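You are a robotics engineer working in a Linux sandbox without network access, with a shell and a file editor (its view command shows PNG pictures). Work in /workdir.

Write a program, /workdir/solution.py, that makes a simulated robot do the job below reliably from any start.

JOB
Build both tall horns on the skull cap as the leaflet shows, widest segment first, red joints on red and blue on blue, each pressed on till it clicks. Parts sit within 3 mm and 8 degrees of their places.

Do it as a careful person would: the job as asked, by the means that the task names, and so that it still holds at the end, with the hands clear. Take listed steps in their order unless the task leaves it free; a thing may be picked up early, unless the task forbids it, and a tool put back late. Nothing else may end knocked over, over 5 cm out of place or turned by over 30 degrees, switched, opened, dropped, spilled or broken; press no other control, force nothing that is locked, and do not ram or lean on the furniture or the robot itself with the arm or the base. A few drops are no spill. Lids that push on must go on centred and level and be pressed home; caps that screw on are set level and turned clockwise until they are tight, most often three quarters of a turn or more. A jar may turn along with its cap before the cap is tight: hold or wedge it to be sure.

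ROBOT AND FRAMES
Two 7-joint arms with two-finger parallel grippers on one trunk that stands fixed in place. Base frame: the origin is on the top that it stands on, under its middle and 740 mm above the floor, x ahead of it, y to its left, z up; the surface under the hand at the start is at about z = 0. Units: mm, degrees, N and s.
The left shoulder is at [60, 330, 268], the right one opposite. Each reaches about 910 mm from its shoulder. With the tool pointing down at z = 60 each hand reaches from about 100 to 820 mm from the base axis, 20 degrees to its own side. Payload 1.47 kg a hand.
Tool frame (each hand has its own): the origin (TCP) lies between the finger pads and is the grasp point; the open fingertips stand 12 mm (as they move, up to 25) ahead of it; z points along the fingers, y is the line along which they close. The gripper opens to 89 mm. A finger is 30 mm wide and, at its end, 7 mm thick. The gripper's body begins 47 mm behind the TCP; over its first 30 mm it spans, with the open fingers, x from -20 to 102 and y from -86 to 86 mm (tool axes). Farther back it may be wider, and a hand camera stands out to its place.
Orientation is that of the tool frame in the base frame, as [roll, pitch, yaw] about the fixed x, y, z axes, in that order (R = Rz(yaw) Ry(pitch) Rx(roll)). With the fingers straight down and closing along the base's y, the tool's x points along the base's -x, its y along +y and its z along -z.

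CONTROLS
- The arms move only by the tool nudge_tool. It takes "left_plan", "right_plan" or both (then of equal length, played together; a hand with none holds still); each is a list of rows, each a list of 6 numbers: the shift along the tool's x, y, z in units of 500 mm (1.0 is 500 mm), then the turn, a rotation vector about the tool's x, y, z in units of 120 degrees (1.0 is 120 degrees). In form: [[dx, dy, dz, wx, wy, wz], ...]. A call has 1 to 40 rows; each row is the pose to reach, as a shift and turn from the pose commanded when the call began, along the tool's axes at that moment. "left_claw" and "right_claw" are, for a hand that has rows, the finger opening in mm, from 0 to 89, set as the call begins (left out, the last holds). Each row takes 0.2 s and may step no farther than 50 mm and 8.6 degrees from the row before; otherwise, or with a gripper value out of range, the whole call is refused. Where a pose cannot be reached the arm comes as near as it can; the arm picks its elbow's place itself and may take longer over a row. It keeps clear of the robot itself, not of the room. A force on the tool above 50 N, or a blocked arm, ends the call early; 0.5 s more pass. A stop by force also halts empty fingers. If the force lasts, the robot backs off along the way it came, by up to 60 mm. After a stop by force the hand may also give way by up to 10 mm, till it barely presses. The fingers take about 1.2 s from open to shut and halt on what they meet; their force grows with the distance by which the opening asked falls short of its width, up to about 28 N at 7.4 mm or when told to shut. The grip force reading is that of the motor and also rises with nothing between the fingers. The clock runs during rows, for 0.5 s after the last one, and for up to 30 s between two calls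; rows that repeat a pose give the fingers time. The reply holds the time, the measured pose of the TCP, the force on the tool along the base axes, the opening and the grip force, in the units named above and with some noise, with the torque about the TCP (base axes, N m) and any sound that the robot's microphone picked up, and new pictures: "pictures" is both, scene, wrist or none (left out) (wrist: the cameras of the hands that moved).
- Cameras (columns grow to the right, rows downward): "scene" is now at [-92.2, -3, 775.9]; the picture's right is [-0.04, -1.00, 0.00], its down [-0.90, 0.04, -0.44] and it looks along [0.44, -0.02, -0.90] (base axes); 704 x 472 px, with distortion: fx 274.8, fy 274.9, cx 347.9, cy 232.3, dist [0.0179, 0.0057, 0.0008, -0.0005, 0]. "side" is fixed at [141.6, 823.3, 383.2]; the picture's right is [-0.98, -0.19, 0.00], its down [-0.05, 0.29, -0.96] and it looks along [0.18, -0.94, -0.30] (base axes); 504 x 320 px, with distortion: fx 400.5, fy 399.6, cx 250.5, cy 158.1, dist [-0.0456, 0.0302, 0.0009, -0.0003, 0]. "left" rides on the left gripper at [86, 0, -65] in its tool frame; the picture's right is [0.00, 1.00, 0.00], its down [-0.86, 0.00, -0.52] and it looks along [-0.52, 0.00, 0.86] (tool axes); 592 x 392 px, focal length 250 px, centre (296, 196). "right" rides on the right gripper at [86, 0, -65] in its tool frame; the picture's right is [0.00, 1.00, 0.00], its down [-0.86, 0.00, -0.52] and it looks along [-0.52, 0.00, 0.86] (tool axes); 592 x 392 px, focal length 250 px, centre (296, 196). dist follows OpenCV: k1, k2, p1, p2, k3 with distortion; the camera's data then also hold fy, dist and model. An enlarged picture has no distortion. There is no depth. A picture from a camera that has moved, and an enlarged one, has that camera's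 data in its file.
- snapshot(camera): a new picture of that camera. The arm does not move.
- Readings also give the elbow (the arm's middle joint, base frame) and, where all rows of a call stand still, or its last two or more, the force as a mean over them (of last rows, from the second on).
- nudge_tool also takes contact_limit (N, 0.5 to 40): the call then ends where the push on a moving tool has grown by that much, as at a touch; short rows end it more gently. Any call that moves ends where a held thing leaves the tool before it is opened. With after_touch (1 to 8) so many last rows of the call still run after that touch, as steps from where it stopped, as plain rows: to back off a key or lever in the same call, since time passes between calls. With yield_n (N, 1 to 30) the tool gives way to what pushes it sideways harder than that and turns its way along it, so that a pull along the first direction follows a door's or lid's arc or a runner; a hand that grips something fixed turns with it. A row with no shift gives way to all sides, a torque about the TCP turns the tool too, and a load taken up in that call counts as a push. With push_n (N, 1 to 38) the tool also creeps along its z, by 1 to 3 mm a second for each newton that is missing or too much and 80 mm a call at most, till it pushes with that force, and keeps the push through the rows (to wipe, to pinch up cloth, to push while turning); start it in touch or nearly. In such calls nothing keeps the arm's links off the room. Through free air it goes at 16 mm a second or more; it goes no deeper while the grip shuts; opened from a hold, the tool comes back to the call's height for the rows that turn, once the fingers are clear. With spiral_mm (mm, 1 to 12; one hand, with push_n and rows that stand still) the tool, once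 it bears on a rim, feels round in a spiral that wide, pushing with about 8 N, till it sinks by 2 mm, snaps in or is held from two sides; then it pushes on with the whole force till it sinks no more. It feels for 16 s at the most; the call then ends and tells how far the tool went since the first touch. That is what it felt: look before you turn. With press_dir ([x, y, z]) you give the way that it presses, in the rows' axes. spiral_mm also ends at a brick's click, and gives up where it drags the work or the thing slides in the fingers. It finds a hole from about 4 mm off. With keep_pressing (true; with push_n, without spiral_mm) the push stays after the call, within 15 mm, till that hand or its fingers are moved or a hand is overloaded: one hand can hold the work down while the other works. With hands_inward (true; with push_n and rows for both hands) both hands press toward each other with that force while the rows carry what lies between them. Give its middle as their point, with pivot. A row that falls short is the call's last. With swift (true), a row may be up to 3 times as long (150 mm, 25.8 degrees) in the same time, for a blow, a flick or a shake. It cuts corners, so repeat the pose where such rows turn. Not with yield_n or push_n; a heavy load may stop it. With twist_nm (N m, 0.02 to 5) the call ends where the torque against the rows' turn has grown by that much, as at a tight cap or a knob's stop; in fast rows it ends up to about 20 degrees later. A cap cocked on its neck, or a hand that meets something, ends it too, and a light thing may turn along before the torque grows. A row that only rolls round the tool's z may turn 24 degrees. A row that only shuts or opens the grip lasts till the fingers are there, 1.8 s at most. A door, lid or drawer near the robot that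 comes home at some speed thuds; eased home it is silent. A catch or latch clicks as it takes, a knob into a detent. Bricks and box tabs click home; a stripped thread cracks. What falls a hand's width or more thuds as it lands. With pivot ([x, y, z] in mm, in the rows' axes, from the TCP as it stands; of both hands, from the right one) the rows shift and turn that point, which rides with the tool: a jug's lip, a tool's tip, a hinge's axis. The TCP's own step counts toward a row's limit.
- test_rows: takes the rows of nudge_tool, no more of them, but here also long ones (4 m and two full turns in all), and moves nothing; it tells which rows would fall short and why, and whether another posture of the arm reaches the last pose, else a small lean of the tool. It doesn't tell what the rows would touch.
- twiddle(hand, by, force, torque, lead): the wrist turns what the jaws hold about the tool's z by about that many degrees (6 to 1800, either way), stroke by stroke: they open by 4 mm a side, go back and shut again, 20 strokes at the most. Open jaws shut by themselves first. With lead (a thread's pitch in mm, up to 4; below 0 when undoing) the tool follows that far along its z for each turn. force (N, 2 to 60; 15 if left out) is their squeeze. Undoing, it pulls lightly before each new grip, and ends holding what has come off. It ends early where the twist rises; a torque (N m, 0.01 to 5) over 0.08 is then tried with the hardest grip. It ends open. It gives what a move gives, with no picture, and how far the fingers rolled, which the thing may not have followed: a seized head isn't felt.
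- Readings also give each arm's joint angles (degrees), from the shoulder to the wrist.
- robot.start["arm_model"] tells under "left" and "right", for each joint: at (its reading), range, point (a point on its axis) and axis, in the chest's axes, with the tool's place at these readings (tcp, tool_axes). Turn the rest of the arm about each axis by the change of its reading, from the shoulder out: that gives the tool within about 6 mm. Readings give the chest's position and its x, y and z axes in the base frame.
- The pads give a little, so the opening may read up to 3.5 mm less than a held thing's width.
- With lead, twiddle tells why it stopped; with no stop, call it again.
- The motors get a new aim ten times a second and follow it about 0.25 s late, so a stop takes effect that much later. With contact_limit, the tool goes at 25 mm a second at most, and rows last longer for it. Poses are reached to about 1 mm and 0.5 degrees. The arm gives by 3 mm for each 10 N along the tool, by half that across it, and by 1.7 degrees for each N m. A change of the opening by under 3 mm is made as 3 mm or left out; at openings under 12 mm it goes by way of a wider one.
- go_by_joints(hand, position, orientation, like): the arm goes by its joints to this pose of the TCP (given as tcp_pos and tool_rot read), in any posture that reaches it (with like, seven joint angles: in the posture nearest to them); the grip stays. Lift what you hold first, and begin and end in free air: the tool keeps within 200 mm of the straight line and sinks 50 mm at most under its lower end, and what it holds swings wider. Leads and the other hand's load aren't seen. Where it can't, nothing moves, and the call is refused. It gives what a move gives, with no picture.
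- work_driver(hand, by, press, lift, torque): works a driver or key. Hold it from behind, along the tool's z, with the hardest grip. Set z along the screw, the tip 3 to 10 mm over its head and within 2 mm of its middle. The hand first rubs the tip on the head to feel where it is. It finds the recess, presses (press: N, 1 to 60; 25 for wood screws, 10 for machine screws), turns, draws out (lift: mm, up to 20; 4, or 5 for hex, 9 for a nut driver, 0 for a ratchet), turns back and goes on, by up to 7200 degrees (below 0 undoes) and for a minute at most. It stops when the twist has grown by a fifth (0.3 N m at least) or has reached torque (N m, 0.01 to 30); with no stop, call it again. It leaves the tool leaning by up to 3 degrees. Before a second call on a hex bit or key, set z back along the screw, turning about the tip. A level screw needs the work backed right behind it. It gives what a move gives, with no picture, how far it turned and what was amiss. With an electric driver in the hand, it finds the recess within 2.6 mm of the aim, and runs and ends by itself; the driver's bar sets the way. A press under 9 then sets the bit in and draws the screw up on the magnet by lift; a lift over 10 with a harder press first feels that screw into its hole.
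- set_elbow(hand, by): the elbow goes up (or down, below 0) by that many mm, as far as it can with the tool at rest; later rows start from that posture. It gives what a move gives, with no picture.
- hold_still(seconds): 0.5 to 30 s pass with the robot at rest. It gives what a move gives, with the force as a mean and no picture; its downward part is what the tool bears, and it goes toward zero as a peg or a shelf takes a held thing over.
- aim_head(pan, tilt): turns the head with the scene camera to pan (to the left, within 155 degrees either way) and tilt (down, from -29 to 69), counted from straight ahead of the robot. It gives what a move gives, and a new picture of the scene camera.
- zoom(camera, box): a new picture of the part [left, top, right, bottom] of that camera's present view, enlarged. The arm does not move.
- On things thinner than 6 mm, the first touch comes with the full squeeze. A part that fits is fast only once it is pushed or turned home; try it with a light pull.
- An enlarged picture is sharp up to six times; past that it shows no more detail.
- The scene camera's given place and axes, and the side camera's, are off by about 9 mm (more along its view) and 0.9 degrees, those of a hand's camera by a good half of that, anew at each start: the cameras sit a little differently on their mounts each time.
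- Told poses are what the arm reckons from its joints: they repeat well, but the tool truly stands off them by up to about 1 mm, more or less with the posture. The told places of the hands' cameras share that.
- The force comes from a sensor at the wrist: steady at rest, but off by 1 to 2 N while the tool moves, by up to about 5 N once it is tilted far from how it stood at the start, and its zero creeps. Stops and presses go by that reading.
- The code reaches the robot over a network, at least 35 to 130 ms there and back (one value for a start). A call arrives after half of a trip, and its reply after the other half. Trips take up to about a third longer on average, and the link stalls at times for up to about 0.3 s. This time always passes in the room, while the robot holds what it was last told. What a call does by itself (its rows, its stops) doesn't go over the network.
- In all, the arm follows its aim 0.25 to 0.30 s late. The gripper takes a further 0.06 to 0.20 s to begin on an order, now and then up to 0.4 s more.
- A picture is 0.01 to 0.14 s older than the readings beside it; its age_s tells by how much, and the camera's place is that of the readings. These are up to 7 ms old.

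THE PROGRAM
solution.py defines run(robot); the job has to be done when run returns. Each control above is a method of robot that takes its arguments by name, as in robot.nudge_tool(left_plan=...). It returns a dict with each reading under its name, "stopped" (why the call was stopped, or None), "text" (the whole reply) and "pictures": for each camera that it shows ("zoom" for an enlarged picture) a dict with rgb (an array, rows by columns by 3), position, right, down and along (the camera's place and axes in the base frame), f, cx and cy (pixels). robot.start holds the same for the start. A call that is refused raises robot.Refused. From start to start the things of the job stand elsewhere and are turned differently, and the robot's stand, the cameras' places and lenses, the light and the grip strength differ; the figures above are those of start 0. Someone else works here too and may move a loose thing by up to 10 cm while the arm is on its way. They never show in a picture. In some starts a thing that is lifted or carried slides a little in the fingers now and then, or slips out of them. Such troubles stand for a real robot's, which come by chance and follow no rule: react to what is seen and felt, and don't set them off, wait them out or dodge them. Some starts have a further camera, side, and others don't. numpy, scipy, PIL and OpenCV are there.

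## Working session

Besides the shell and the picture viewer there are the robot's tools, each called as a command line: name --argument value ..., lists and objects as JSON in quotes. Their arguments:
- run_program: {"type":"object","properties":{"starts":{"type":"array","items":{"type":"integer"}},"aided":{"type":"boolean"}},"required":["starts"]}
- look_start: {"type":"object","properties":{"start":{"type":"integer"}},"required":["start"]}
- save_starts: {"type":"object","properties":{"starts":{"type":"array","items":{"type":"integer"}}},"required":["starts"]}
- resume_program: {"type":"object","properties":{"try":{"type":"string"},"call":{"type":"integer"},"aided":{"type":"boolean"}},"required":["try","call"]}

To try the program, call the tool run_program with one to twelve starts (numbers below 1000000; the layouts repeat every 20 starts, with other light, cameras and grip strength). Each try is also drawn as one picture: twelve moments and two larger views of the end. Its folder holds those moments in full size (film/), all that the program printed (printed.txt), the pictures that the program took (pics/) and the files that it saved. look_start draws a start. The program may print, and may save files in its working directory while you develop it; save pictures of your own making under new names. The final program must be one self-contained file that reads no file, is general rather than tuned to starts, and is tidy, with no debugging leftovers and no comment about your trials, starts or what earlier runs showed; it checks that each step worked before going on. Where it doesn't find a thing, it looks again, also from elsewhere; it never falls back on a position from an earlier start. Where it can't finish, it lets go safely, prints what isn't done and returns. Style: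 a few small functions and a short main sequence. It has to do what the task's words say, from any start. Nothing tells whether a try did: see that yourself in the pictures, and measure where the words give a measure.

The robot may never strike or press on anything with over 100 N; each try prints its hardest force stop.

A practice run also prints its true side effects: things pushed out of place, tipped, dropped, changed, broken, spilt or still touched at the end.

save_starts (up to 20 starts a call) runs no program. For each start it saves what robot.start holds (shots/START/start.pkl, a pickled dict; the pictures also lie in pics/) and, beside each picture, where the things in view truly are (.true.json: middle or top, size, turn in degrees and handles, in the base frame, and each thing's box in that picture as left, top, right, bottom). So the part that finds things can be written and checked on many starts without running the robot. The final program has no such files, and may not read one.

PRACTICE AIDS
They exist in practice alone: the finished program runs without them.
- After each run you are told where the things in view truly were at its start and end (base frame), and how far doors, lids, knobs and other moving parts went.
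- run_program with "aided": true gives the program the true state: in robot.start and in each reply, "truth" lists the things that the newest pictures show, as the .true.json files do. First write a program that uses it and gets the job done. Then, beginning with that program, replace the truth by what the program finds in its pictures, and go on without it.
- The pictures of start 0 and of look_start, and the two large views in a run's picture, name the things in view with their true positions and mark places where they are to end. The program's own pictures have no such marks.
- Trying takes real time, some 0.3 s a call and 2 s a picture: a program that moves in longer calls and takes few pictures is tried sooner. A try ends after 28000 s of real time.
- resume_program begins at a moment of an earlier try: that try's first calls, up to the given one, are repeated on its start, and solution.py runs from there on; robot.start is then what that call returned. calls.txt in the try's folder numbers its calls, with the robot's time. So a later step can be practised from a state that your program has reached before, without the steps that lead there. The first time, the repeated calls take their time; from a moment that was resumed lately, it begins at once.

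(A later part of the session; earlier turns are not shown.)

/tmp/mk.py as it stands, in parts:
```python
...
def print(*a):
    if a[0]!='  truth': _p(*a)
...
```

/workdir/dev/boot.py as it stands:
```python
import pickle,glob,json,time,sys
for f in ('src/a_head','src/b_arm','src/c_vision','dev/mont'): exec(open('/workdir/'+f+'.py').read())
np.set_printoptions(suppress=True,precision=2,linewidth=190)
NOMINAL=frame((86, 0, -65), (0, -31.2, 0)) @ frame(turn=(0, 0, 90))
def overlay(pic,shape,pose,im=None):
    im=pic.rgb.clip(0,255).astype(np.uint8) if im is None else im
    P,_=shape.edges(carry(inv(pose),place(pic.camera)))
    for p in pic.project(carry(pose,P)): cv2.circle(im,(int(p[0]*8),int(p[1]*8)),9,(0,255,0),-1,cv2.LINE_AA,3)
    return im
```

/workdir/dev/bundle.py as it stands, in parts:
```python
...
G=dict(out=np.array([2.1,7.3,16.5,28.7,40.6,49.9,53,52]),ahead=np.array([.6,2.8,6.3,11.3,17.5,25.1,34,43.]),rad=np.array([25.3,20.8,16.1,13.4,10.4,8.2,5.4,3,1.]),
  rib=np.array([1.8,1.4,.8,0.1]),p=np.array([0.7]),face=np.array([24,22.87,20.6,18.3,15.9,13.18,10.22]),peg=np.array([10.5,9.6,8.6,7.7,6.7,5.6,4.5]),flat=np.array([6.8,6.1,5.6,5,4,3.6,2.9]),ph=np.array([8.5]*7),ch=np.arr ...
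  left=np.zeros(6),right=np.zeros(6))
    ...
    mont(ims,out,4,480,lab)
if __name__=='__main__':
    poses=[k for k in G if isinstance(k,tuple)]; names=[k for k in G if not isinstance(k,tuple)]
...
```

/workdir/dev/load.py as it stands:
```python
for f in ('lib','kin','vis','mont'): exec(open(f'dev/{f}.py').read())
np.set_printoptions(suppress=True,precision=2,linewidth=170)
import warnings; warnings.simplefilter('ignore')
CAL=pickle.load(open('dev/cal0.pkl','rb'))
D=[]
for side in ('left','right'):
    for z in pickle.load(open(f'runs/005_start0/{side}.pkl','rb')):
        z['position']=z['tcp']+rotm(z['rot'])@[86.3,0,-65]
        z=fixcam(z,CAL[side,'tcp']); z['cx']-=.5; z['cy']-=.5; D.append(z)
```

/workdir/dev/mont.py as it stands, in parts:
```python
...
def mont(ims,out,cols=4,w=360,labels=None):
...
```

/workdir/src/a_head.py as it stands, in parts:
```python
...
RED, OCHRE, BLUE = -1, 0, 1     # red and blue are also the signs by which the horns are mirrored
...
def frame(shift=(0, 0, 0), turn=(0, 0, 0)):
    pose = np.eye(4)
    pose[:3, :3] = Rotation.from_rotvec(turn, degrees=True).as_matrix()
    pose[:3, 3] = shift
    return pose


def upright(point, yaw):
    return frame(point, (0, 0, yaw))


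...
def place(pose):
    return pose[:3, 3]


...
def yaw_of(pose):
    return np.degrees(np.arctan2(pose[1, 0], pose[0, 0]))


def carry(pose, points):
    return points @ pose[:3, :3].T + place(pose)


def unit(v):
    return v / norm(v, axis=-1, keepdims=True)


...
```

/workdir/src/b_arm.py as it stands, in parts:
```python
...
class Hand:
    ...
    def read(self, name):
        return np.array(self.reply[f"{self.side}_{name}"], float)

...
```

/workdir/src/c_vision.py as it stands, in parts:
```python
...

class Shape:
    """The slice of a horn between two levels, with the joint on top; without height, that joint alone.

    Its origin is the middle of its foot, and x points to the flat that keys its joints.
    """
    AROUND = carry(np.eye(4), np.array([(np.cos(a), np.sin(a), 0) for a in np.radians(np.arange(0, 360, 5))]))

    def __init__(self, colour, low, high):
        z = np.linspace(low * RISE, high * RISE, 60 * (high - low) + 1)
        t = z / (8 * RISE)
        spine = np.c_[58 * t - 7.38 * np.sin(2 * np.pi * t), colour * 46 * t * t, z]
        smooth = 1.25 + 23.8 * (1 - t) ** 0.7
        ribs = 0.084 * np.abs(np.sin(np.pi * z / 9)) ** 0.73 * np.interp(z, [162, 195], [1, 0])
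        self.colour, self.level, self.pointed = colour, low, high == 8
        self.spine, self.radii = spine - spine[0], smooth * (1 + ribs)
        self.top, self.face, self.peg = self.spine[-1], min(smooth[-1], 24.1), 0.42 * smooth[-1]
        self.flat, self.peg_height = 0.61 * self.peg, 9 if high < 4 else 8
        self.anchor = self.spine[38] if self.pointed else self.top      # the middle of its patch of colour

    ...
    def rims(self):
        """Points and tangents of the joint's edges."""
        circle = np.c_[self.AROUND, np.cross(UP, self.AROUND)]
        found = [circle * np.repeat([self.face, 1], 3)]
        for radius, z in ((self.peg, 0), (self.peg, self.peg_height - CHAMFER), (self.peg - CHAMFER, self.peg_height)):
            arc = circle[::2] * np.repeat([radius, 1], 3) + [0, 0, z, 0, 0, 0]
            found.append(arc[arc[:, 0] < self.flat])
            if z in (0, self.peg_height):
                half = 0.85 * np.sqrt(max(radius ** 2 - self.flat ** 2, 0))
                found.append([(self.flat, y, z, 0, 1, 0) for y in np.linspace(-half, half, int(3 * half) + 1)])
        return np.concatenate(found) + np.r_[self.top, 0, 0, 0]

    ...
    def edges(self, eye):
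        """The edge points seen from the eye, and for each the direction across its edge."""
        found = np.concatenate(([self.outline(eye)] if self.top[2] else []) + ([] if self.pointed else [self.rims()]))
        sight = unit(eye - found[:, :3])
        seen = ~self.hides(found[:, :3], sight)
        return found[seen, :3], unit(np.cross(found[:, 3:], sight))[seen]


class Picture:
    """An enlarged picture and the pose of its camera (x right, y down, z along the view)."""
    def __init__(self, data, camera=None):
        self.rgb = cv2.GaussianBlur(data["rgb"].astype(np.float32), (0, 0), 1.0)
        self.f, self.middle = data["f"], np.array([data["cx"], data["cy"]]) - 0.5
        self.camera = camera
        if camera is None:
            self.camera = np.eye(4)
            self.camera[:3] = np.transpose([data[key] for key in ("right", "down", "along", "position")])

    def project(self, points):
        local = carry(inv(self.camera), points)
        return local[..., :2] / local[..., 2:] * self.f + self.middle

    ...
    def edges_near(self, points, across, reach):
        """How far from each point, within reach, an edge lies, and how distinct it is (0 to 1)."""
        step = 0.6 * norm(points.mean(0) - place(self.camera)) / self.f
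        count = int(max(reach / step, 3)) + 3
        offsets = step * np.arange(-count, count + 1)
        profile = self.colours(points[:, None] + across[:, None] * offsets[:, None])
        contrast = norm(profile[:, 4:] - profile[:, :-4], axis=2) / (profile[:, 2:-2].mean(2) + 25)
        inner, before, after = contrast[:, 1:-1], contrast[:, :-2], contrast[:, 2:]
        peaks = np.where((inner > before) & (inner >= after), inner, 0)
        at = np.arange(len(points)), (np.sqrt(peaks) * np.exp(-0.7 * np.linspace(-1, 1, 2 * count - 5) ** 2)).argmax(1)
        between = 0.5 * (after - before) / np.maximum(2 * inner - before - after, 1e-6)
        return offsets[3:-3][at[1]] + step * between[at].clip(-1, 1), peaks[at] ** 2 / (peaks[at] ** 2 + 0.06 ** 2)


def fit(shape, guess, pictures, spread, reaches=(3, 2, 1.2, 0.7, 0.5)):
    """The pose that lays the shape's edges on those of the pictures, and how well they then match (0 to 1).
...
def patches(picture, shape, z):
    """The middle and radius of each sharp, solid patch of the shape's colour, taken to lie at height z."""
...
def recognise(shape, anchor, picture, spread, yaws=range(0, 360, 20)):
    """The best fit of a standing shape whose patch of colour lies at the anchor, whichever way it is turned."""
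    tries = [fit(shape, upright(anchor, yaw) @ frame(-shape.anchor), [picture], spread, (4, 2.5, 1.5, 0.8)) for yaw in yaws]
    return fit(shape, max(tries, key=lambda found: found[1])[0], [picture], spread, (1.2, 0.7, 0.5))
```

View /workdir/pics/m1.png

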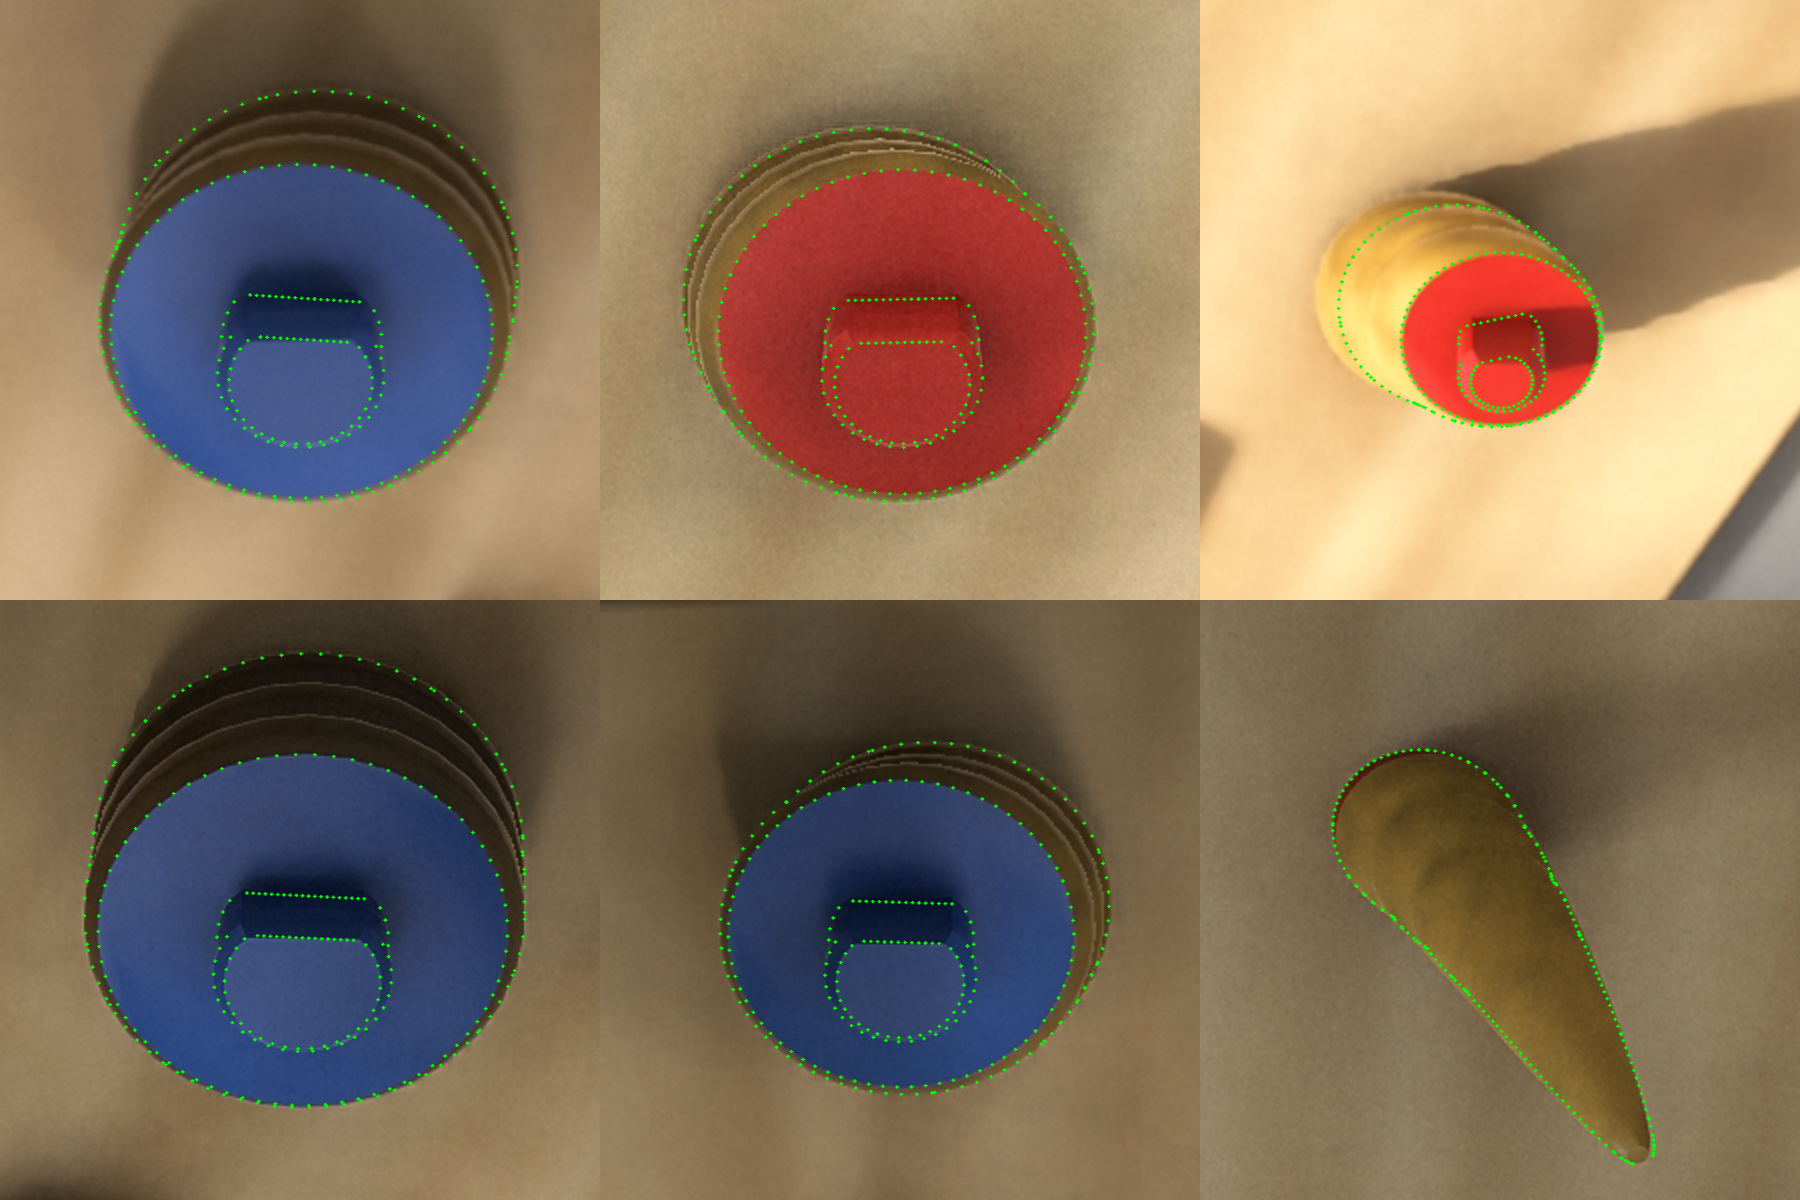

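```bash
cd /workdir && python3 - <<'E'
s=open('src/c_vision.py').read()
s=s.replace('''        contrast = norm(profile[:, 4:] - profile[:, :-4], axis=2) / (profile[:, 2:-2].mean(2) + 25)
''','''        change, level = profile[:, 4:] - profile[:, :-4], profile[:, 2:-2] + 25
        shade = change.sum(2, keepdims=True) / level.sum(2, keepdims=True)
        contrast = np.hypot(TUNE[0] * shade[..., 0], TUNE[1] * norm(change - shade * level, axis=2) / level.mean(2))
''')
s=s.replace("int(3 * half) + 1","int(TUNE[2] * half) + 1").replace("0.06 ** 2","TUNE[3] ** 2").replace("np.sqrt(peaks) *","peaks ** TUNE[4] *")
s=s.replace("class Shape:","TUNE = [1.7, 1, 3, 0.06, 0.5]\n\n\nclass Shape:")
open('src/c_vision.py','w').write(s)
E
cat > dev/mkset.py <<'E'
exec(open('dev/boot.py').read())
CAL=pickle.load(open('dev/cal20.pkl','rb')); S=[]
for f in sorted(glob.glob('runs/02[04]_*/data.pkl')):
    T,D=pickle.load(open(f,'rb'))
    for z in D:
        if z['what'][0]!='part': continue
        i=z['what'][1]; x=CAL[f,z['side']]; S.append((f[9:-9],i,'hover',dict(rgb=z['rgb'],f=z['f'],cx=z['cx'],cy=z['cy']),z['tool']@NOMINAL@frame(x[:3],x[3:6]),(x[8]+x[11])/2-46,T[i]['centre'],T[i]['yaw']+(180 if i<7 else 0)))
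ns={}; exec(open('dev/bundle.py').read().split('KZ=')[0],ns); G=pickle.load(open('dev/G.pkl','rb')); T=ns['TR']
for z in ns['get']('012')+ns['get']('014')+ns['get']('016'):
    if z['what'][0] in('hover','near') and z['what'][1]!=9:
        i=z['what'][1]; z=ns['fixcam'](z,G[z['side']]); cam=Picture(z).camera
        S.append(('start0',i,z['what'][0],dict(rgb=z['rgb'],f=z['f'],cx=z['cx']+.5,cy=z['cy']+.5),cam,9.4,T[i]['centre'],T[i]['yaw']+(180 if i<7 else 0)))
pickle.dump(S,open('dev/set.pkl','wb')); print(len(S))
E
python3 dev/mkset.py; cat > dev/ev.py <<'E'
exec(open('dev/boot.py').read())
from multiprocessing import Pool
S=pickle.load(open('dev/set.pkl','rb'))
def shp(i): k=i%7; return Shape(BLUE if i>6 else RED,k,k+1 if k<6 else 8)
wrap=lambda a:(a+180)%360-180
def one(a):
    j,tune=a; TUNE[:]=tune; name,i,kind,z,cam,b,c,yaw=S[j]; p=Picture(z,cam); sh=shp(i)
    a=min(patches(p,sh,b+sh.anchor[2]),key=lambda v:norm(v[0][:2]-c[:2]))[0]
    pose,m=recognise(sh,a,p,(5,5,.5,.3,.3,15),yaw+np.array([-27,-7,13,33]))
    return wrap(yaw_of(pose)-yaw),m,pose[2,3]-b
if __name__=='__main__':
  lv=np.array([s[1]%7 for s in S]); sg=np.array([1 if s[1]>6 else -1 for s in S])
  for tune in eval(sys.argv[1]):
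    with Pool(2) as P: R=np.array(P.map(one,[(j,tune) for j in range(len(S))]))
    print(tune,' '.join(f"L{k}:{np.median(R[lv==k,0]*sg[lv==k]):+.1f}/{np.sqrt(np.mean(R[lv==k,0]**2)):.1f}/{np.abs(R[lv==k,0]).max():.0f}" for k in range(7)),'m',R[:,1].min().round(2),R[:,1].mean().round(2),'z',R[:,2].mean().round(2))
E
OMP_NUM_THREADS=1 OPENBLAS_NUM_THREADS=1 python3 dev/ev.py "[[1.7,1,3,.06,.5],[1.7,3,3,.06,.5],[1,3,3,.06,.5],[1,3,10,.04,.5],[1.7,3,10,.06,.5],[1.7,3,10,.06,1],[1.7,3,10,.03,.5],[1,5,10,.04,1],[1.7,3,20,.06,.5]]"
```

```text
105multiprocessing.pool.RemoteTraceback: 
"""
Traceback (most recent call last):
  File "/workdir/dev/ev.py", line 8, in one
    a=min(patches(p,sh,b+sh.anchor[2]),key=lambda v:norm(v[0][:2]-c[:2]))[0]
      ~~~^^^^^^^^^^^^^^^^^^^^^^^^^^^^^^^^^^^^^^^^^^^^^^^^^^^^^^^^^^^^^^^^
ValueError: min() iterable argument is empty
"""

The above exception was the direct cause of the following exception:

Traceback (most recent call last):
  File "/workdir/dev/ev.py", line 14, in <module>
    with Pool(2) as P: R=np.array(P.map(one,[(j,tune) for j in range(len(S))]))
                                  ~~~~~^^^^^^^^^^^^^^^^^^^^^^^^^^^^^^^^^^^^^^^
ValueError: min() iterable argument is empty
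```

```bash
cd /workdir && cat > /tmp/c9.py <<'E'
exec(open('dev/ev.py').read().split("if __name__")[0])
ims=[];lab=[]
for name,i,kind,z,cam,b,c,yaw in S:
    p=Picture(z,cam); sh=shp(i); pa=patches(p,sh,b+sh.anchor[2])
    if not pa or min(norm(v[0][:2]-c[:2]) for v in pa)>15: print(name,i,kind,pa); ims.append(z['rgb']); lab.append((name,i,kind))
    else:
        v=min(pa,key=lambda v:norm(v[0][:2]-c[:2]))
        if v[2]<0.05 or (i%7<6 and abs(v[1]-sh.face)>.6): print(name,i,kind,round(v[1]-sh.face,1),v[2])
mont(ims,'pics/m1.png',3,500,lab)
E
python3 /tmp/c9.py
```

```text
start14 13 hover 9.9 0.04053256
start2 13 hover 9.5 0.036330875
start3 13 hover 9.9 0.043816097
start7 6 hover 9.1 0.049500138
start7 13 hover 9.9 0.048649147
start8 13 hover 9.9 0.041619755
start25 13 hover 9.7 0.043769415
start33 0 hover [(array([344.16, 210.46,  36.2 ]), np.float64(23.05650064321152), np.float32(0.26049343))]
start33 6 hover 9.1 0.042722967
start39 6 hover 14.4 0.032768026
start39 6 hover 9.1 0.047473364
start39 13 hover 10.3 0.049739398
start0 6 near []
```

View /workdir/pics/m1.png

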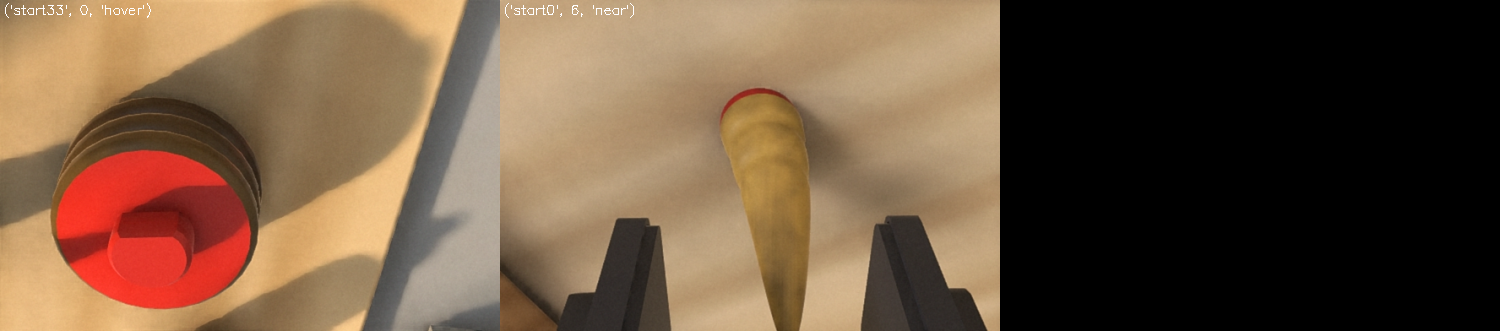

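```bash
cd /workdir && sed -i "s/^S=pickle.load(open('dev\/set.pkl','rb'))/S=[s for s in pickle.load(open('dev\/set.pkl','rb')) if s[:3]!=('start0',6,'near')]/" dev/ev.py; OMP_NUM_THREADS=1 OPENBLAS_NUM_THREADS=1 python3 dev/ev.py "[[1.7,1,3,.06,.5],[1.7,3,3,.06,.5],[1,3,3,.06,.5],[1,3,10,.04,.5],[1.7,3,10,.06,.5],[1.7,3,10,.06,1],[1.7,3,10,.03,.5],[1,5,10,.04,1],[1.7,3,20,.06,.5]]"
```

```text
[1.7, 1, 3, 0.06, 0.5] L0:-0.5/1.0/2 L1:-1.0/3.0/6 L2:-2.0/1.9/3 L3:+0.0/0.9/2 L4:-0.1/0.1/0 L5:-0.4/1.5/3 L6:-0.9/2.1/8 m 0.41 0.57 z -0.13
[1.7, 3, 3, 0.06, 0.5] L0:-0.6/1.9/7 L1:-1.6/3.6/8 L2:-2.2/3.3/10 L3:+0.1/0.7/1 L4:-0.1/0.2/0 L5:-0.3/1.4/3 L6:-1.2/1.6/3 m 0.44 0.58 z -0.12
[1, 3, 3, 0.06, 0.5] L0:-0.4/1.1/3 L1:-1.8/3.5/7 L2:-2.4/3.7/11 L3:+0.1/1.2/2 L4:-0.1/0.3/0 L5:-0.4/1.0/2 L6:-1.4/2.2/8 m 0.42 0.56 z -0.12
[1, 3, 10, 0.04, 0.5] L0:-0.1/0.7/2 L1:-1.3/2.6/5 L2:-2.4/3.9/10 L3:+0.1/1.0/2 L4:-0.1/0.4/1 L5:-0.4/1.0/2 L6:-1.4/2.1/8 m 0.42 0.56 z -0.12
[1.7, 3, 10, 0.06, 0.5] L0:+0.1/0.6/1 L1:-1.0/2.3/4 L2:-2.3/4.0/10 L3:+0.1/0.8/1 L4:-0.0/0.2/0 L5:-0.3/1.5/3 L6:-1.2/1.6/3 m 0.43 0.57 z -0.11
[1.7, 3, 10, 0.06, 1] L0:+0.1/0.6/1 L1:-1.1/2.0/4 L2:-2.4/2.2/3 L3:+0.1/0.8/1 L4:-0.1/0.2/0 L5:-0.3/1.6/4 L6:-1.3/2.0/7 m 0.42 0.56 z -0.12
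[1.7, 3, 10, 0.03, 0.5] L0:+0.1/0.8/2 L1:-1.1/2.7/5 L2:-2.3/4.8/10 L3:-0.7/3.1/6 L4:-0.2/0.4/1 L5:-0.3/1.5/3 L6:-1.4/3.4/16 m 0.44 0.58 z -0.11
[1, 5, 10, 0.04, 1] L0:-0.0/0.7/2 L1:-1.5/2.5/5 L2:-2.7/3.6/10 L3:+0.1/1.1/2 L4:-0.1/0.5/1 L5:-0.4/8.7/23 L6:-1.5/4.8/18 m 0.43 0.56 z -0.13
[1.7, 3, 20, 0.06, 0.5] L0:+0.4/0.8/2 L1:-1.0/2.1/5 L2:-2.2/2.3/4 L3:+0.1/1.1/2 L4:+0.1/0.4/1 L5:-0.3/1.7/4 L6:-1.2/1.6/3 m 0.37 0.54 z -0.1
```

```bash
cd /workdir && cat > /tmp/c10.py <<'E'
exec(open('dev/ev.py').read().split("if __name__")[0])
TUNE[:]=[1.7,2,10,.06,1]
import collections
R=collections.defaultdict(list)
for name,i,kind,z,cam,b,c,yaw in S:
    p=Picture(z,cam); sh=shp(i); k=i%7
    a=min(patches(p,sh,b+sh.anchor[2]),key=lambda v:norm(v[0][:2]-c[:2]))[0]
    if k<6:
        J=Shape(sh.colour,k+1,k+1); pose,m=fit(J,upright(a,yaw),[p],(5,5,.2,.1,.1,.3)); pose=pose@frame(-sh.top)
    else: pose,m=fit(sh,upright(a,yaw)@frame(-sh.anchor),[p],(5,5,.2,.1,.1,.1))
    eye=carry(inv(pose),place(p.camera)); P,N=sh.edges(eye)
    off,st=p.edges_near(carry(pose,P),N@pose[:3,:3].T,0.8)
    rad=P-np.c_[np.interp(P[:,2],sh.spine[:,2],sh.spine[:,0]),np.interp(P[:,2],sh.spine[:,2],sh.spine[:,1]),P[:,2]]
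    s=np.sign((unit(rad+1e-9)*N).sum(1)); ang=np.degrees(np.arctan2(rad[:,1]*sh.colour,rad[:,0]))%360
    body=(P[:,2]<sh.top[2]-.01)&(st>.4)
    for zz,aa,o in zip(P[body,2],ang[body],(off*s)[body]): R[k,int(zz//9),int(aa//45)].append(o)
    face=(np.abs(P[:,2]-sh.top[2])<.01)&(norm(rad,axis=1)>sh.peg+.1); R[k,'f'].append(np.median((off*s)[face]) if face.any() else 0)
for k in range(7):
    print('level',k,'face',np.median(R[k,'f']).round(2))
    for r in range(3 if k<6 else 6): print('   ',' '.join(f"{np.median(R[k,r,a]):+.2f}" if len(R[k,r,a])>5 else '  .  ' for a in range(8)))
E
python3 /tmp/c10.py
```

```text
level 0 face 0.03
    -0.29 -0.47 -0.27 -0.47 -0.52 -0.56 -0.39 -0.27
      .   -0.35 -0.27   .     .     .   -0.25   .  
    -0.27 -0.34 -0.18 -0.36 -0.33 -0.15 -0.29 -0.29
level 1 face 0.03
    -0.36 -0.42 -0.31 -0.19 -0.28 -0.24 -0.28 -0.28
      .   -0.37 -0.31   .     .   -0.28 -0.22   .  
    -0.13 -0.21 -0.14 -0.45 -0.52 -0.17 -0.23 -0.26
level 2 face 0.01
    -0.39 -0.25 -0.31 -0.12 -0.33 -0.15 -0.35 -0.47
      .   -0.28 -0.31   .     .   -0.19 -0.38   .  
    -0.29 -0.11 -0.61 -0.61 -0.15 -0.14 -0.31 -0.13
level 3 face -0.01
    +0.03 -0.45 -0.12 -0.26 -0.16 -0.18 -0.12 +0.07
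      .     .   -0.20   .     .   -0.07 -0.20 +0.08
    -0.07 -0.11 -0.16 -0.20 -0.17 -0.24 -0.11 +0.02
level 4 face -0.01
    +0.11 -0.12 -0.15 -0.11 +0.06 -0.01 -0.04 +0.05
    +0.09   .   -0.12   .     .     .   -0.03 +0.02
    +0.06 +0.02 -0.14 -0.20 -0.15 -0.27 -0.04 -0.14
level 5 face -0.08
    +0.13 +0.26 -0.17 -0.04 +0.06 +0.04 -0.16 -0.14
    -0.06   .   -0.17   .   +0.15   .   -0.10 +0.17
    +0.10 -0.47 -0.24 -0.20 -0.36 -0.12 -0.11 -0.15
level 6 face 0.0
    -0.03 -0.04 +0.03 -0.01 +0.03 +0.05 -0.00 -0.03
    +0.19 +0.05   .   +0.11 +0.18 +0.13 +0.02 +0.20
    +0.23 +0.10   .   +0.16 +0.21 +0.19 +0.07 +0.14
    +0.23 +0.16   .   +0.21 +0.22 +0.14 +0.12 +0.06
    +0.05 +0.02 +0.20 +0.04 -0.03 -0.02 -0.07 -0.12
    -0.08 -0.26 -0.51 -0.23 -0.25 -0.18 -0.23 -0.25
```

```bash
cd /workdir && python3 - <<'E'
s=open('src/c_vision.py').read()
s=s.replace("ribs = 0.084 * np.abs(np.sin(np.pi * z / 9)) ** 0.73 * np.interp(z, [162, 195], [1, 0])","ribs = np.abs(np.sin(np.pi * z / 9)) ** TUNE[6] * np.interp(z, [90, 170, 195, 205], [TUNE[5], 0.08, 0.045, -0.08])")
s=s.replace("TUNE = [1.7, 1, 3, 0.06, 0.5]","TUNE = [1.7, 2, 10, 0.06, 1, 0.072, 0.73]")
open('src/c_vision.py','w').write(s)
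E
sed -i 's/TUNE\[:\]=\[1.7,2,10,.06,1\]//' /tmp/c10.py; python3 /tmp/c10.py | tail -7; OMP_NUM_THREADS=1 OPENBLAS_NUM_THREADS=1 python3 dev/ev.py "[[1.7,2,10,.06,1,.072,.73],[1.7,2,10,.06,1,.068,.73],[1.7,2,10,.06,1,.072,1],[1.7,2,10,.06,.5,.072,.73],[1.7,3,10,.06,.75,.072,.73],[1.7,1,10,.06,1,.072,.73],[1.7,2,10,.1,1,.072,.73],[1.7,2,6,.06,1,.072,.73]]"
```

```text
level 6 face 0.0
    -0.07 -0.08 -0.02 -0.04 +0.01 +0.04 -0.01 -0.05
    +0.04 -0.08   .   +0.08 +0.01 +0.01 -0.05 +0.20
    +0.02 -0.10   .   +0.01 +0.02 +0.04 -0.01 +0.01
    +0.04 -0.02   .   +0.10 +0.01 +0.05 +0.14 -0.03
    +0.24 +0.19 +0.14 +0.18 +0.08 +0.04 +0.10 -0.04
    +0.11 -0.09 -0.41 -0.09 -0.13 -0.03 -0.06 -0.18
[1.7, 2, 10, 0.06, 1, 0.072, 0.73] L0:+0.0/0.7/1 L1:+0.1/1.0/2 L2:-1.0/3.7/8 L3:-0.6/2.1/4 L4:+0.1/1.1/2 L5:-0.4/5.9/15 L6:-0.4/1.3/3 m 0.46 0.6 z -0.05
[1.7, 2, 10, 0.06, 1, 0.068, 0.73] L0:-0.0/0.8/2 L1:+0.2/1.2/2 L2:-0.7/3.8/8 L3:+0.1/1.1/2 L4:+0.1/1.2/2 L5:-0.4/2.0/4 L6:-0.5/1.3/3 m 0.44 0.6 z -0.02
[1.7, 2, 10, 0.06, 1, 0.072, 1] L0:-0.1/0.7/2 L1:+0.0/1.2/2 L2:-1.0/3.9/9 L3:-0.6/2.1/4 L4:-1.5/2.2/3 L5:-0.3/5.7/14 L6:-0.4/1.2/3 m 0.43 0.6 z -0.01
[1.7, 2, 10, 0.06, 0.5, 0.072, 0.73] L0:+0.0/0.7/2 L1:+0.1/1.1/2 L2:-1.0/4.6/10 L3:+0.1/2.4/4 L4:+0.5/0.9/2 L5:-0.3/1.9/4 L6:-0.4/1.3/3 m 0.45 0.6 z -0.04
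[1.7, 3, 10, 0.06, 0.75, 0.072, 0.73] L0:-0.0/0.7/2 L1:-0.0/1.1/2 L2:-1.1/3.4/9 L3:+0.3/0.6/1 L4:+0.1/0.5/1 L5:-0.4/1.5/3 L6:-0.4/1.3/3 m 0.46 0.6 z -0.05
[1.7, 1, 10, 0.06, 1, 0.072, 0.73] L0:-0.1/0.8/3 L1:+0.1/0.9/2 L2:-0.7/2.8/10 L3:-1.7/2.7/4 L4:+0.4/0.7/1 L5:-0.5/5.9/15 L6:-0.4/1.1/3 m 0.42 0.59 z -0.01
[1.7, 2, 10, 0.1, 1, 0.072, 0.73] L0:-0.1/0.6/1 L1:+0.1/0.9/2 L2:-1.0/3.7/8 L3:+0.3/0.3/1 L4:+0.5/0.8/1 L5:-0.4/5.8/15 L6:-0.5/1.3/4 m 0.42 0.56 z -0.05
[1.7, 2, 6, 0.06, 1, 0.072, 0.73] L0:-0.0/0.7/1 L1:+0.1/1.3/3 L2:-1.0/2.8/9 L3:+0.1/1.2/2 L4:+0.5/0.7/1 L5:-0.4/5.8/15 L6:-0.4/1.3/3 m 0.46 0.61 z -0.05
```

```bash
cd /workdir && cat > /tmp/c11.py <<'E'
exec(open('dev/ev.py').read().split("if __name__")[0])
TUNE[:]=[1.7,2.5,10,.06,.75,.071,.73]
ims=[];lab=[]
for name,i,kind,z,cam,b,c,yaw in S:
    if i%7 not in (2,3,5): continue
    p=Picture(z,cam); sh=shp(i)
    a=min(patches(p,sh,b+sh.anchor[2]),key=lambda v:norm(v[0][:2]-c[:2]))[0]
    pose,m=recognise(sh,a,p,(5,5,.5,.3,.3,15),yaw+np.array([-27,-7,13,33]))
    F=[fit(sh,upright(a,yaw+d)@frame(-sh.anchor),[p],(5,5,.5,.3,.3,15),(1.5,.8,.6,.5)) for d in range(-16,17,4)]
    if abs(wrap(yaw_of(pose)-yaw))>2.5 or abs(wrap(yaw_of(max(F,key=lambda v:v[1])[0])-yaw))>2.5:
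        print(name,i,kind,f"{wrap(yaw_of(pose)-yaw):.1f}/{m:.2f} |",*[f"{wrap(yaw_of(q)-yaw):.0f}/{m:.2f}" for q,m in F]); u=p.project(a).astype(int); ims.append(overlay(p,sh,pose,z['rgb'].copy())[max(u[1]-130,0):u[1]+130,u[0]-130:u[0]+130]); lab.append((name,i))
mont(ims,'pics/m1.png',4,450,lab)
E
python3 /tmp/c11.py
```

```text
start1 2 hover 7.6/0.59 | -9/0.52 -7/0.53 1/0.61 1/0.60 2/0.60 2/0.60 7/0.59 8/0.58 12/0.56
start1 9 hover 0.5/0.49 | -11/0.46 -6/0.48 -2/0.49 -1/0.49 -1/0.49 -1/0.50 3/0.51 4/0.49 7/0.47
start14 2 hover 8.7/0.56 | -10/0.51 -9/0.51 -0/0.49 0/0.49 0/0.48 1/0.47 8/0.56 10/0.57 11/0.57
start14 9 hover -1.7/0.47 | -10/0.42 -3/0.47 -2/0.47 -2/0.47 -1/0.47 -1/0.48 -1/0.48 3/0.49 5/0.47
start2 2 hover 6.0/0.54 | -9/0.50 0/0.56 0/0.56 1/0.56 1/0.56 1/0.56 6/0.54 7/0.54 9/0.54
start2 9 hover -1.6/0.53 | -10/0.52 -7/0.55 -3/0.53 -2/0.53 -2/0.53 -0/0.53 2/0.54 3/0.55 5/0.53
start7 2 hover 8.1/0.51 | -8/0.47 -7/0.47 0/0.50 1/0.50 1/0.51 1/0.50 7/0.51 9/0.51 10/0.50
start7 9 hover 2.8/0.48 | -9/0.47 -7/0.47 -1/0.48 -0/0.49 0/0.49 3/0.48 3/0.49 4/0.48 7/0.50
start33 5 hover -0.6/0.50 | -7/0.50 -6/0.52 -1/0.51 -1/0.51 -1/0.50 -0/0.50 1/0.50 14/0.53 14/0.53
start0 10 hover 0.4/0.59 | -5/0.62 -5/0.63 -5/0.63 1/0.57 -4/0.63 1/0.58 1/0.59 2/0.59 9/0.50
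start0 10 near 0.8/0.54 | -9/0.54 -7/0.55 -4/0.57 -2/0.55 1/0.55 2/0.56 2/0.57 7/0.57 9/0.55
start0 12 hover 1.3/0.54 | -16/0.48 -7/0.52 0/0.52 1/0.53 1/0.54 2/0.53 3/0.54 9/0.49 15/0.50
start0 12 near 3.5/0.56 | -11/0.52 -7/0.53 -3/0.56 1/0.55 3/0.57 4/0.56 4/0.56 8/0.55 11/0.55
```

View /workdir/pics/m1.png

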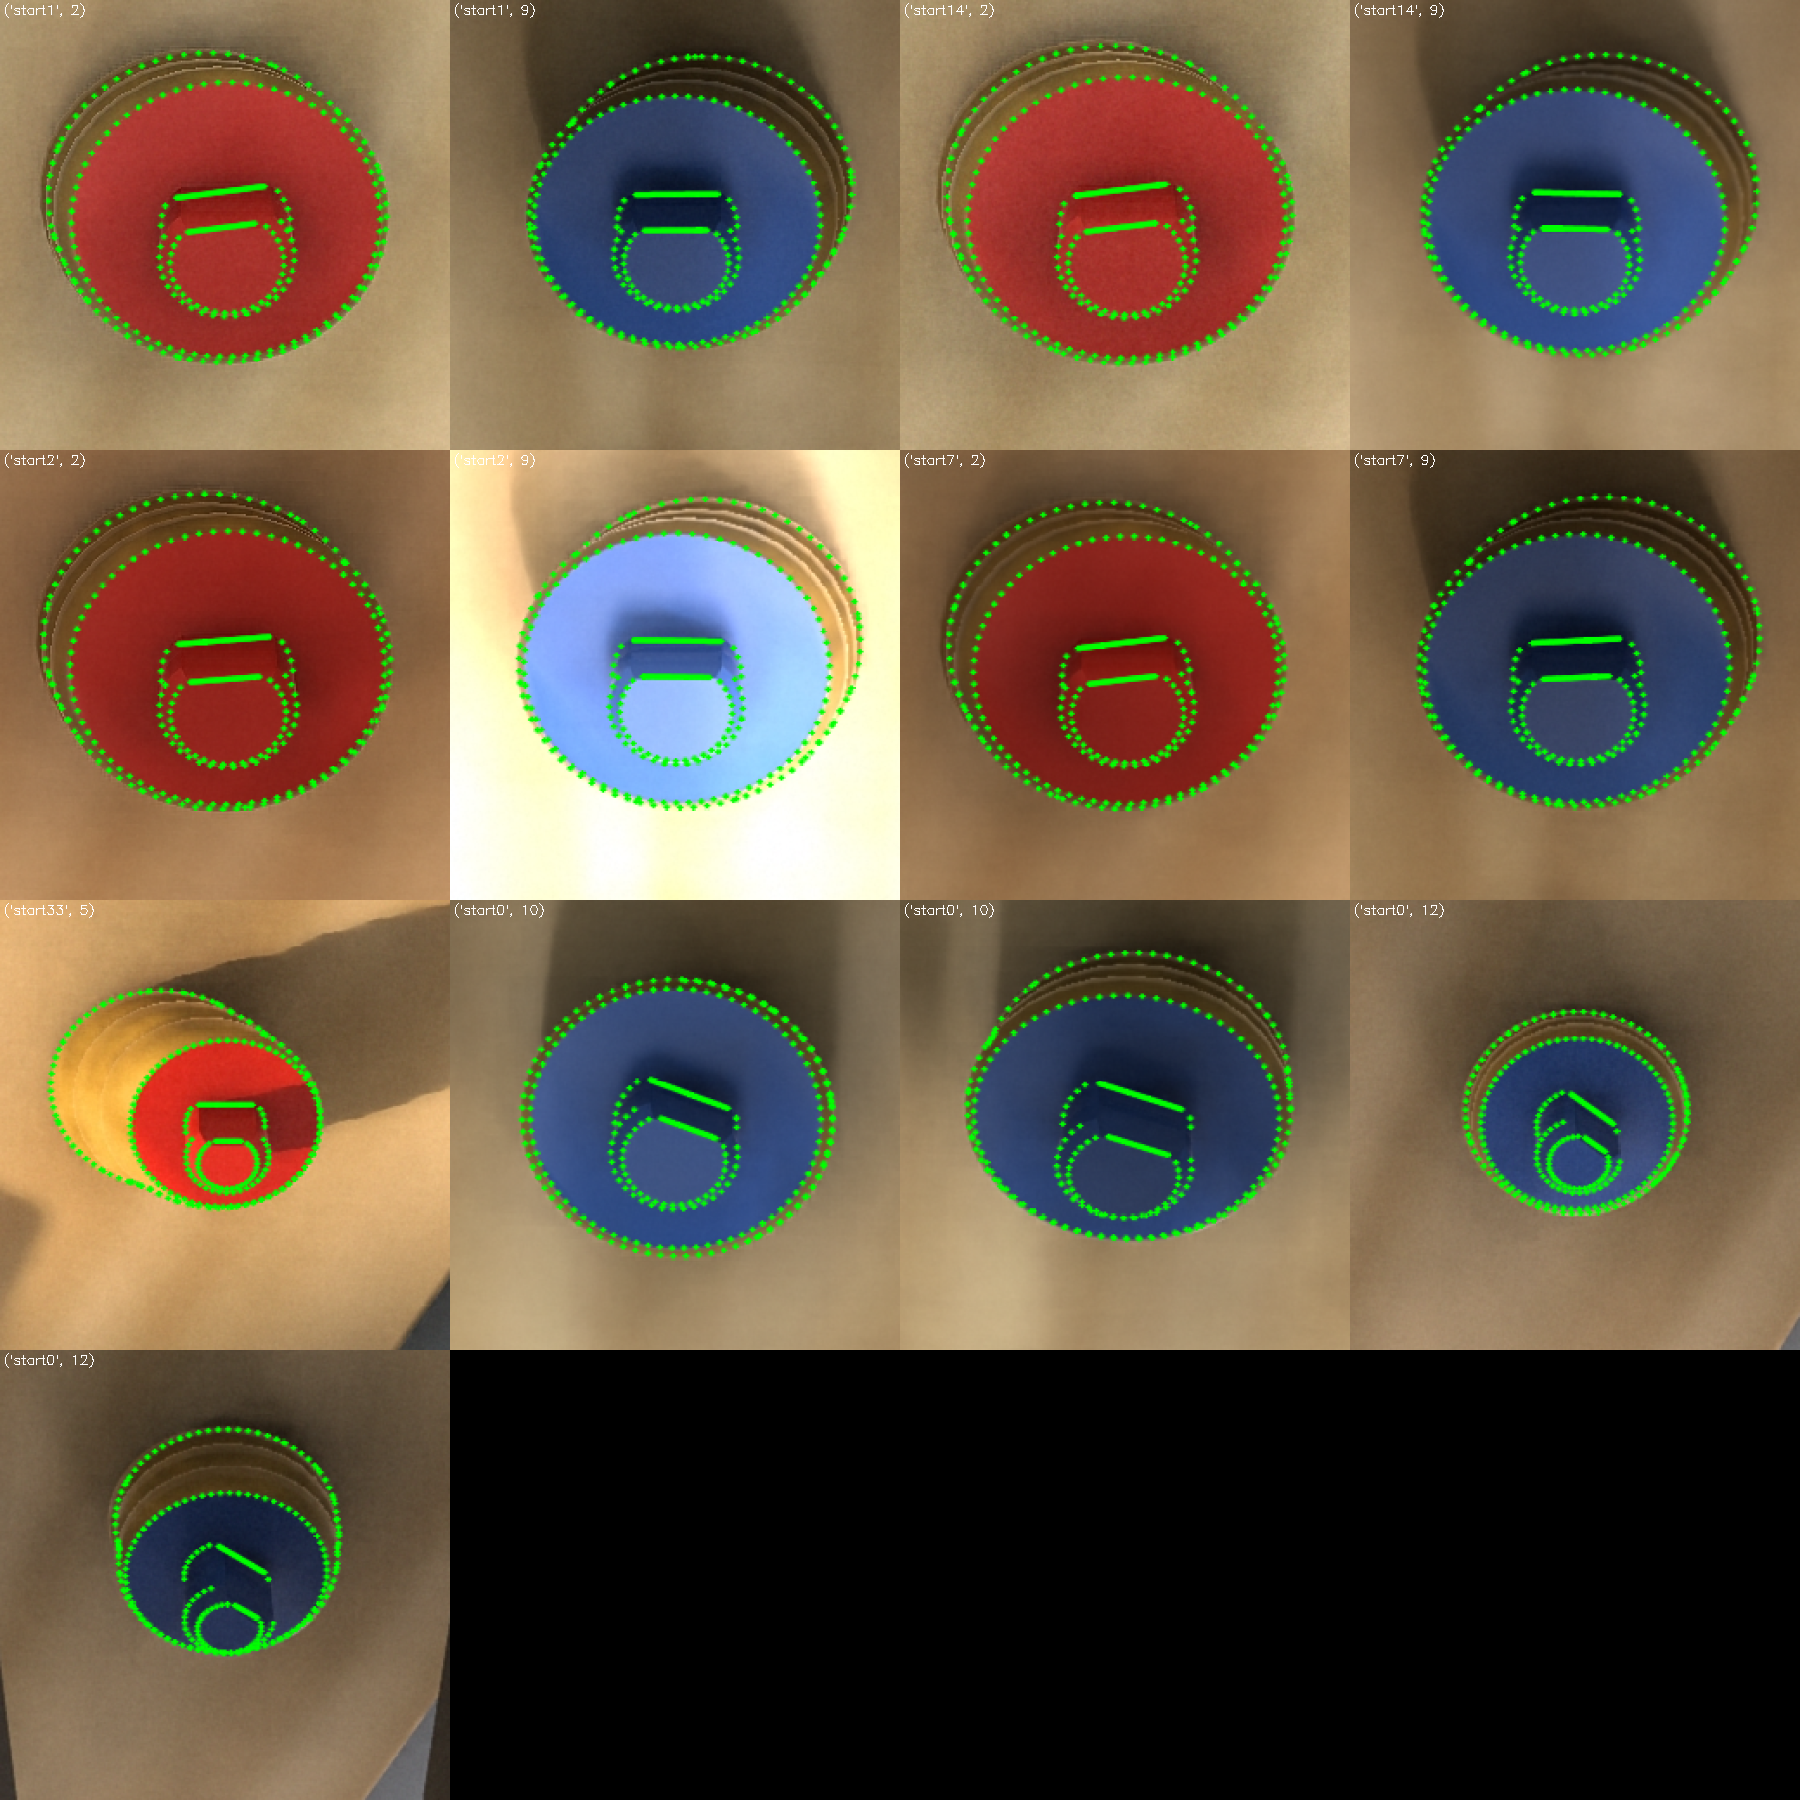

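```bash
cd /workdir && python3 - <<'E'
s=open('src/c_vision.py').read()
s=s.replace('cv2.GaussianBlur(data["rgb"].astype(np.float32), (0, 0), 1.0)','cv2.GaussianBlur(cv2.medianBlur(data["rgb"], TUNE[7]).astype(np.float32), (0, 0), TUNE[8])')
s=s.replace("TUNE = [1.7, 2, 10, 0.06, 1, 0.072, 0.73]","TUNE = [1.7, 2.5, 10, 0.06, 0.75, 0.074, 0.73, 5, 1.0]")
open('src/c_vision.py','w').write(s)
E
OMP_NUM_THREADS=1 OPENBLAS_NUM_THREADS=1 python3 dev/ev.py "[[1.7,2.5,10,.06,.75,a,.73,m,g] for a in (.072,.078) for m,g in ((5,.8),(5,1.3),(7,1),(9,1))]+[[1,3,10,.04,.75,.075,.73,7,1],[1,3,10,.06,1,.075,.73,7,1]]"
```

```text
[1.7, 2.5, 10, 0.06, 0.75, 0.072, 0.73, 5, 0.8] L0:+0.1/0.8/3 L1:+0.0/1.3/3 L2:-1.0/1.3/2 L3:+0.3/1.1/2 L4:-0.2/0.4/1 L5:-0.5/1.3/3 L6:-0.4/1.2/3 m 0.44 0.59 z -0.03
[1.7, 2.5, 10, 0.06, 0.75, 0.072, 0.73, 5, 1.3] L0:+0.1/0.9/3 L1:-0.1/1.3/3 L2:-1.1/1.2/2 L3:+0.3/1.1/2 L4:-0.2/0.5/1 L5:-0.4/1.3/3 L6:-0.7/1.3/3 m 0.44 0.58 z -0.05
[1.7, 2.5, 10, 0.06, 0.75, 0.072, 0.73, 7, 1] L0:+0.1/0.7/2 L1:+0.5/1.5/3 L2:-1.3/1.4/3 L3:+0.4/0.8/2 L4:-0.2/0.3/1 L5:-0.4/1.3/2 L6:-0.6/1.3/3 m 0.43 0.58 z -0.04
[1.7, 2.5, 10, 0.06, 0.75, 0.072, 0.73, 9, 1] L0:-0.0/0.6/1 L1:+0.4/1.4/3 L2:-1.0/1.6/4 L3:+0.1/0.5/1 L4:+0.1/0.2/0 L5:-0.4/1.4/2 L6:-0.6/1.8/7 m 0.41 0.57 z -0.05
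[1.7, 2.5, 10, 0.06, 0.75, 0.078, 0.73, 5, 0.8] L0:+0.1/0.9/3 L1:-0.1/1.7/5 L2:-1.6/1.8/3 L3:+0.0/1.0/2 L4:-0.2/0.6/1 L5:-0.5/1.3/3 L6:-0.4/1.2/3 m 0.44 0.59 z -0.08
[1.7, 2.5, 10, 0.06, 0.75, 0.078, 0.73, 5, 1.3] L0:+0.1/0.8/2 L1:-0.2/1.6/4 L2:-1.9/1.9/3 L3:+0.1/1.1/2 L4:-0.2/0.6/1 L5:-0.4/1.4/3 L6:-0.6/1.3/3 m 0.43 0.57 z -0.09
[1.7, 2.5, 10, 0.06, 0.75, 0.078, 0.73, 7, 1] L0:+0.1/0.8/2 L1:-0.1/2.1/5 L2:-1.8/2.0/3 L3:+0.1/0.6/1 L4:-0.2/0.5/1 L5:-0.4/1.3/2 L6:-0.6/1.3/3 m 0.42 0.57 z -0.1
[1.7, 2.5, 10, 0.06, 0.75, 0.078, 0.73, 9, 1] L0:-0.1/0.7/2 L1:-0.1/1.8/5 L2:-1.7/2.1/4 L3:+0.1/0.5/1 L4:+0.0/0.3/1 L5:-0.5/1.4/2 L6:-0.6/1.8/7 m 0.41 0.57 z -0.11
[1, 3, 10, 0.04, 0.75, 0.075, 0.73, 7, 1] L0:+0.4/1.4/5 L1:+0.3/1.9/5 L2:-1.5/1.8/3 L3:+0.2/0.4/1 L4:-0.0/0.4/1 L5:-0.4/1.3/3 L6:-0.6/1.3/3 m 0.45 0.59 z -0.08
[1, 3, 10, 0.06, 1, 0.075, 0.73, 7, 1] L0:+0.3/0.8/2 L1:+0.2/1.7/4 L2:-1.5/1.7/3 L3:+0.2/0.5/1 L4:-0.0/0.4/1 L5:-0.4/1.4/3 L6:-0.6/1.3/3 m 0.44 0.57 z -0.08
```

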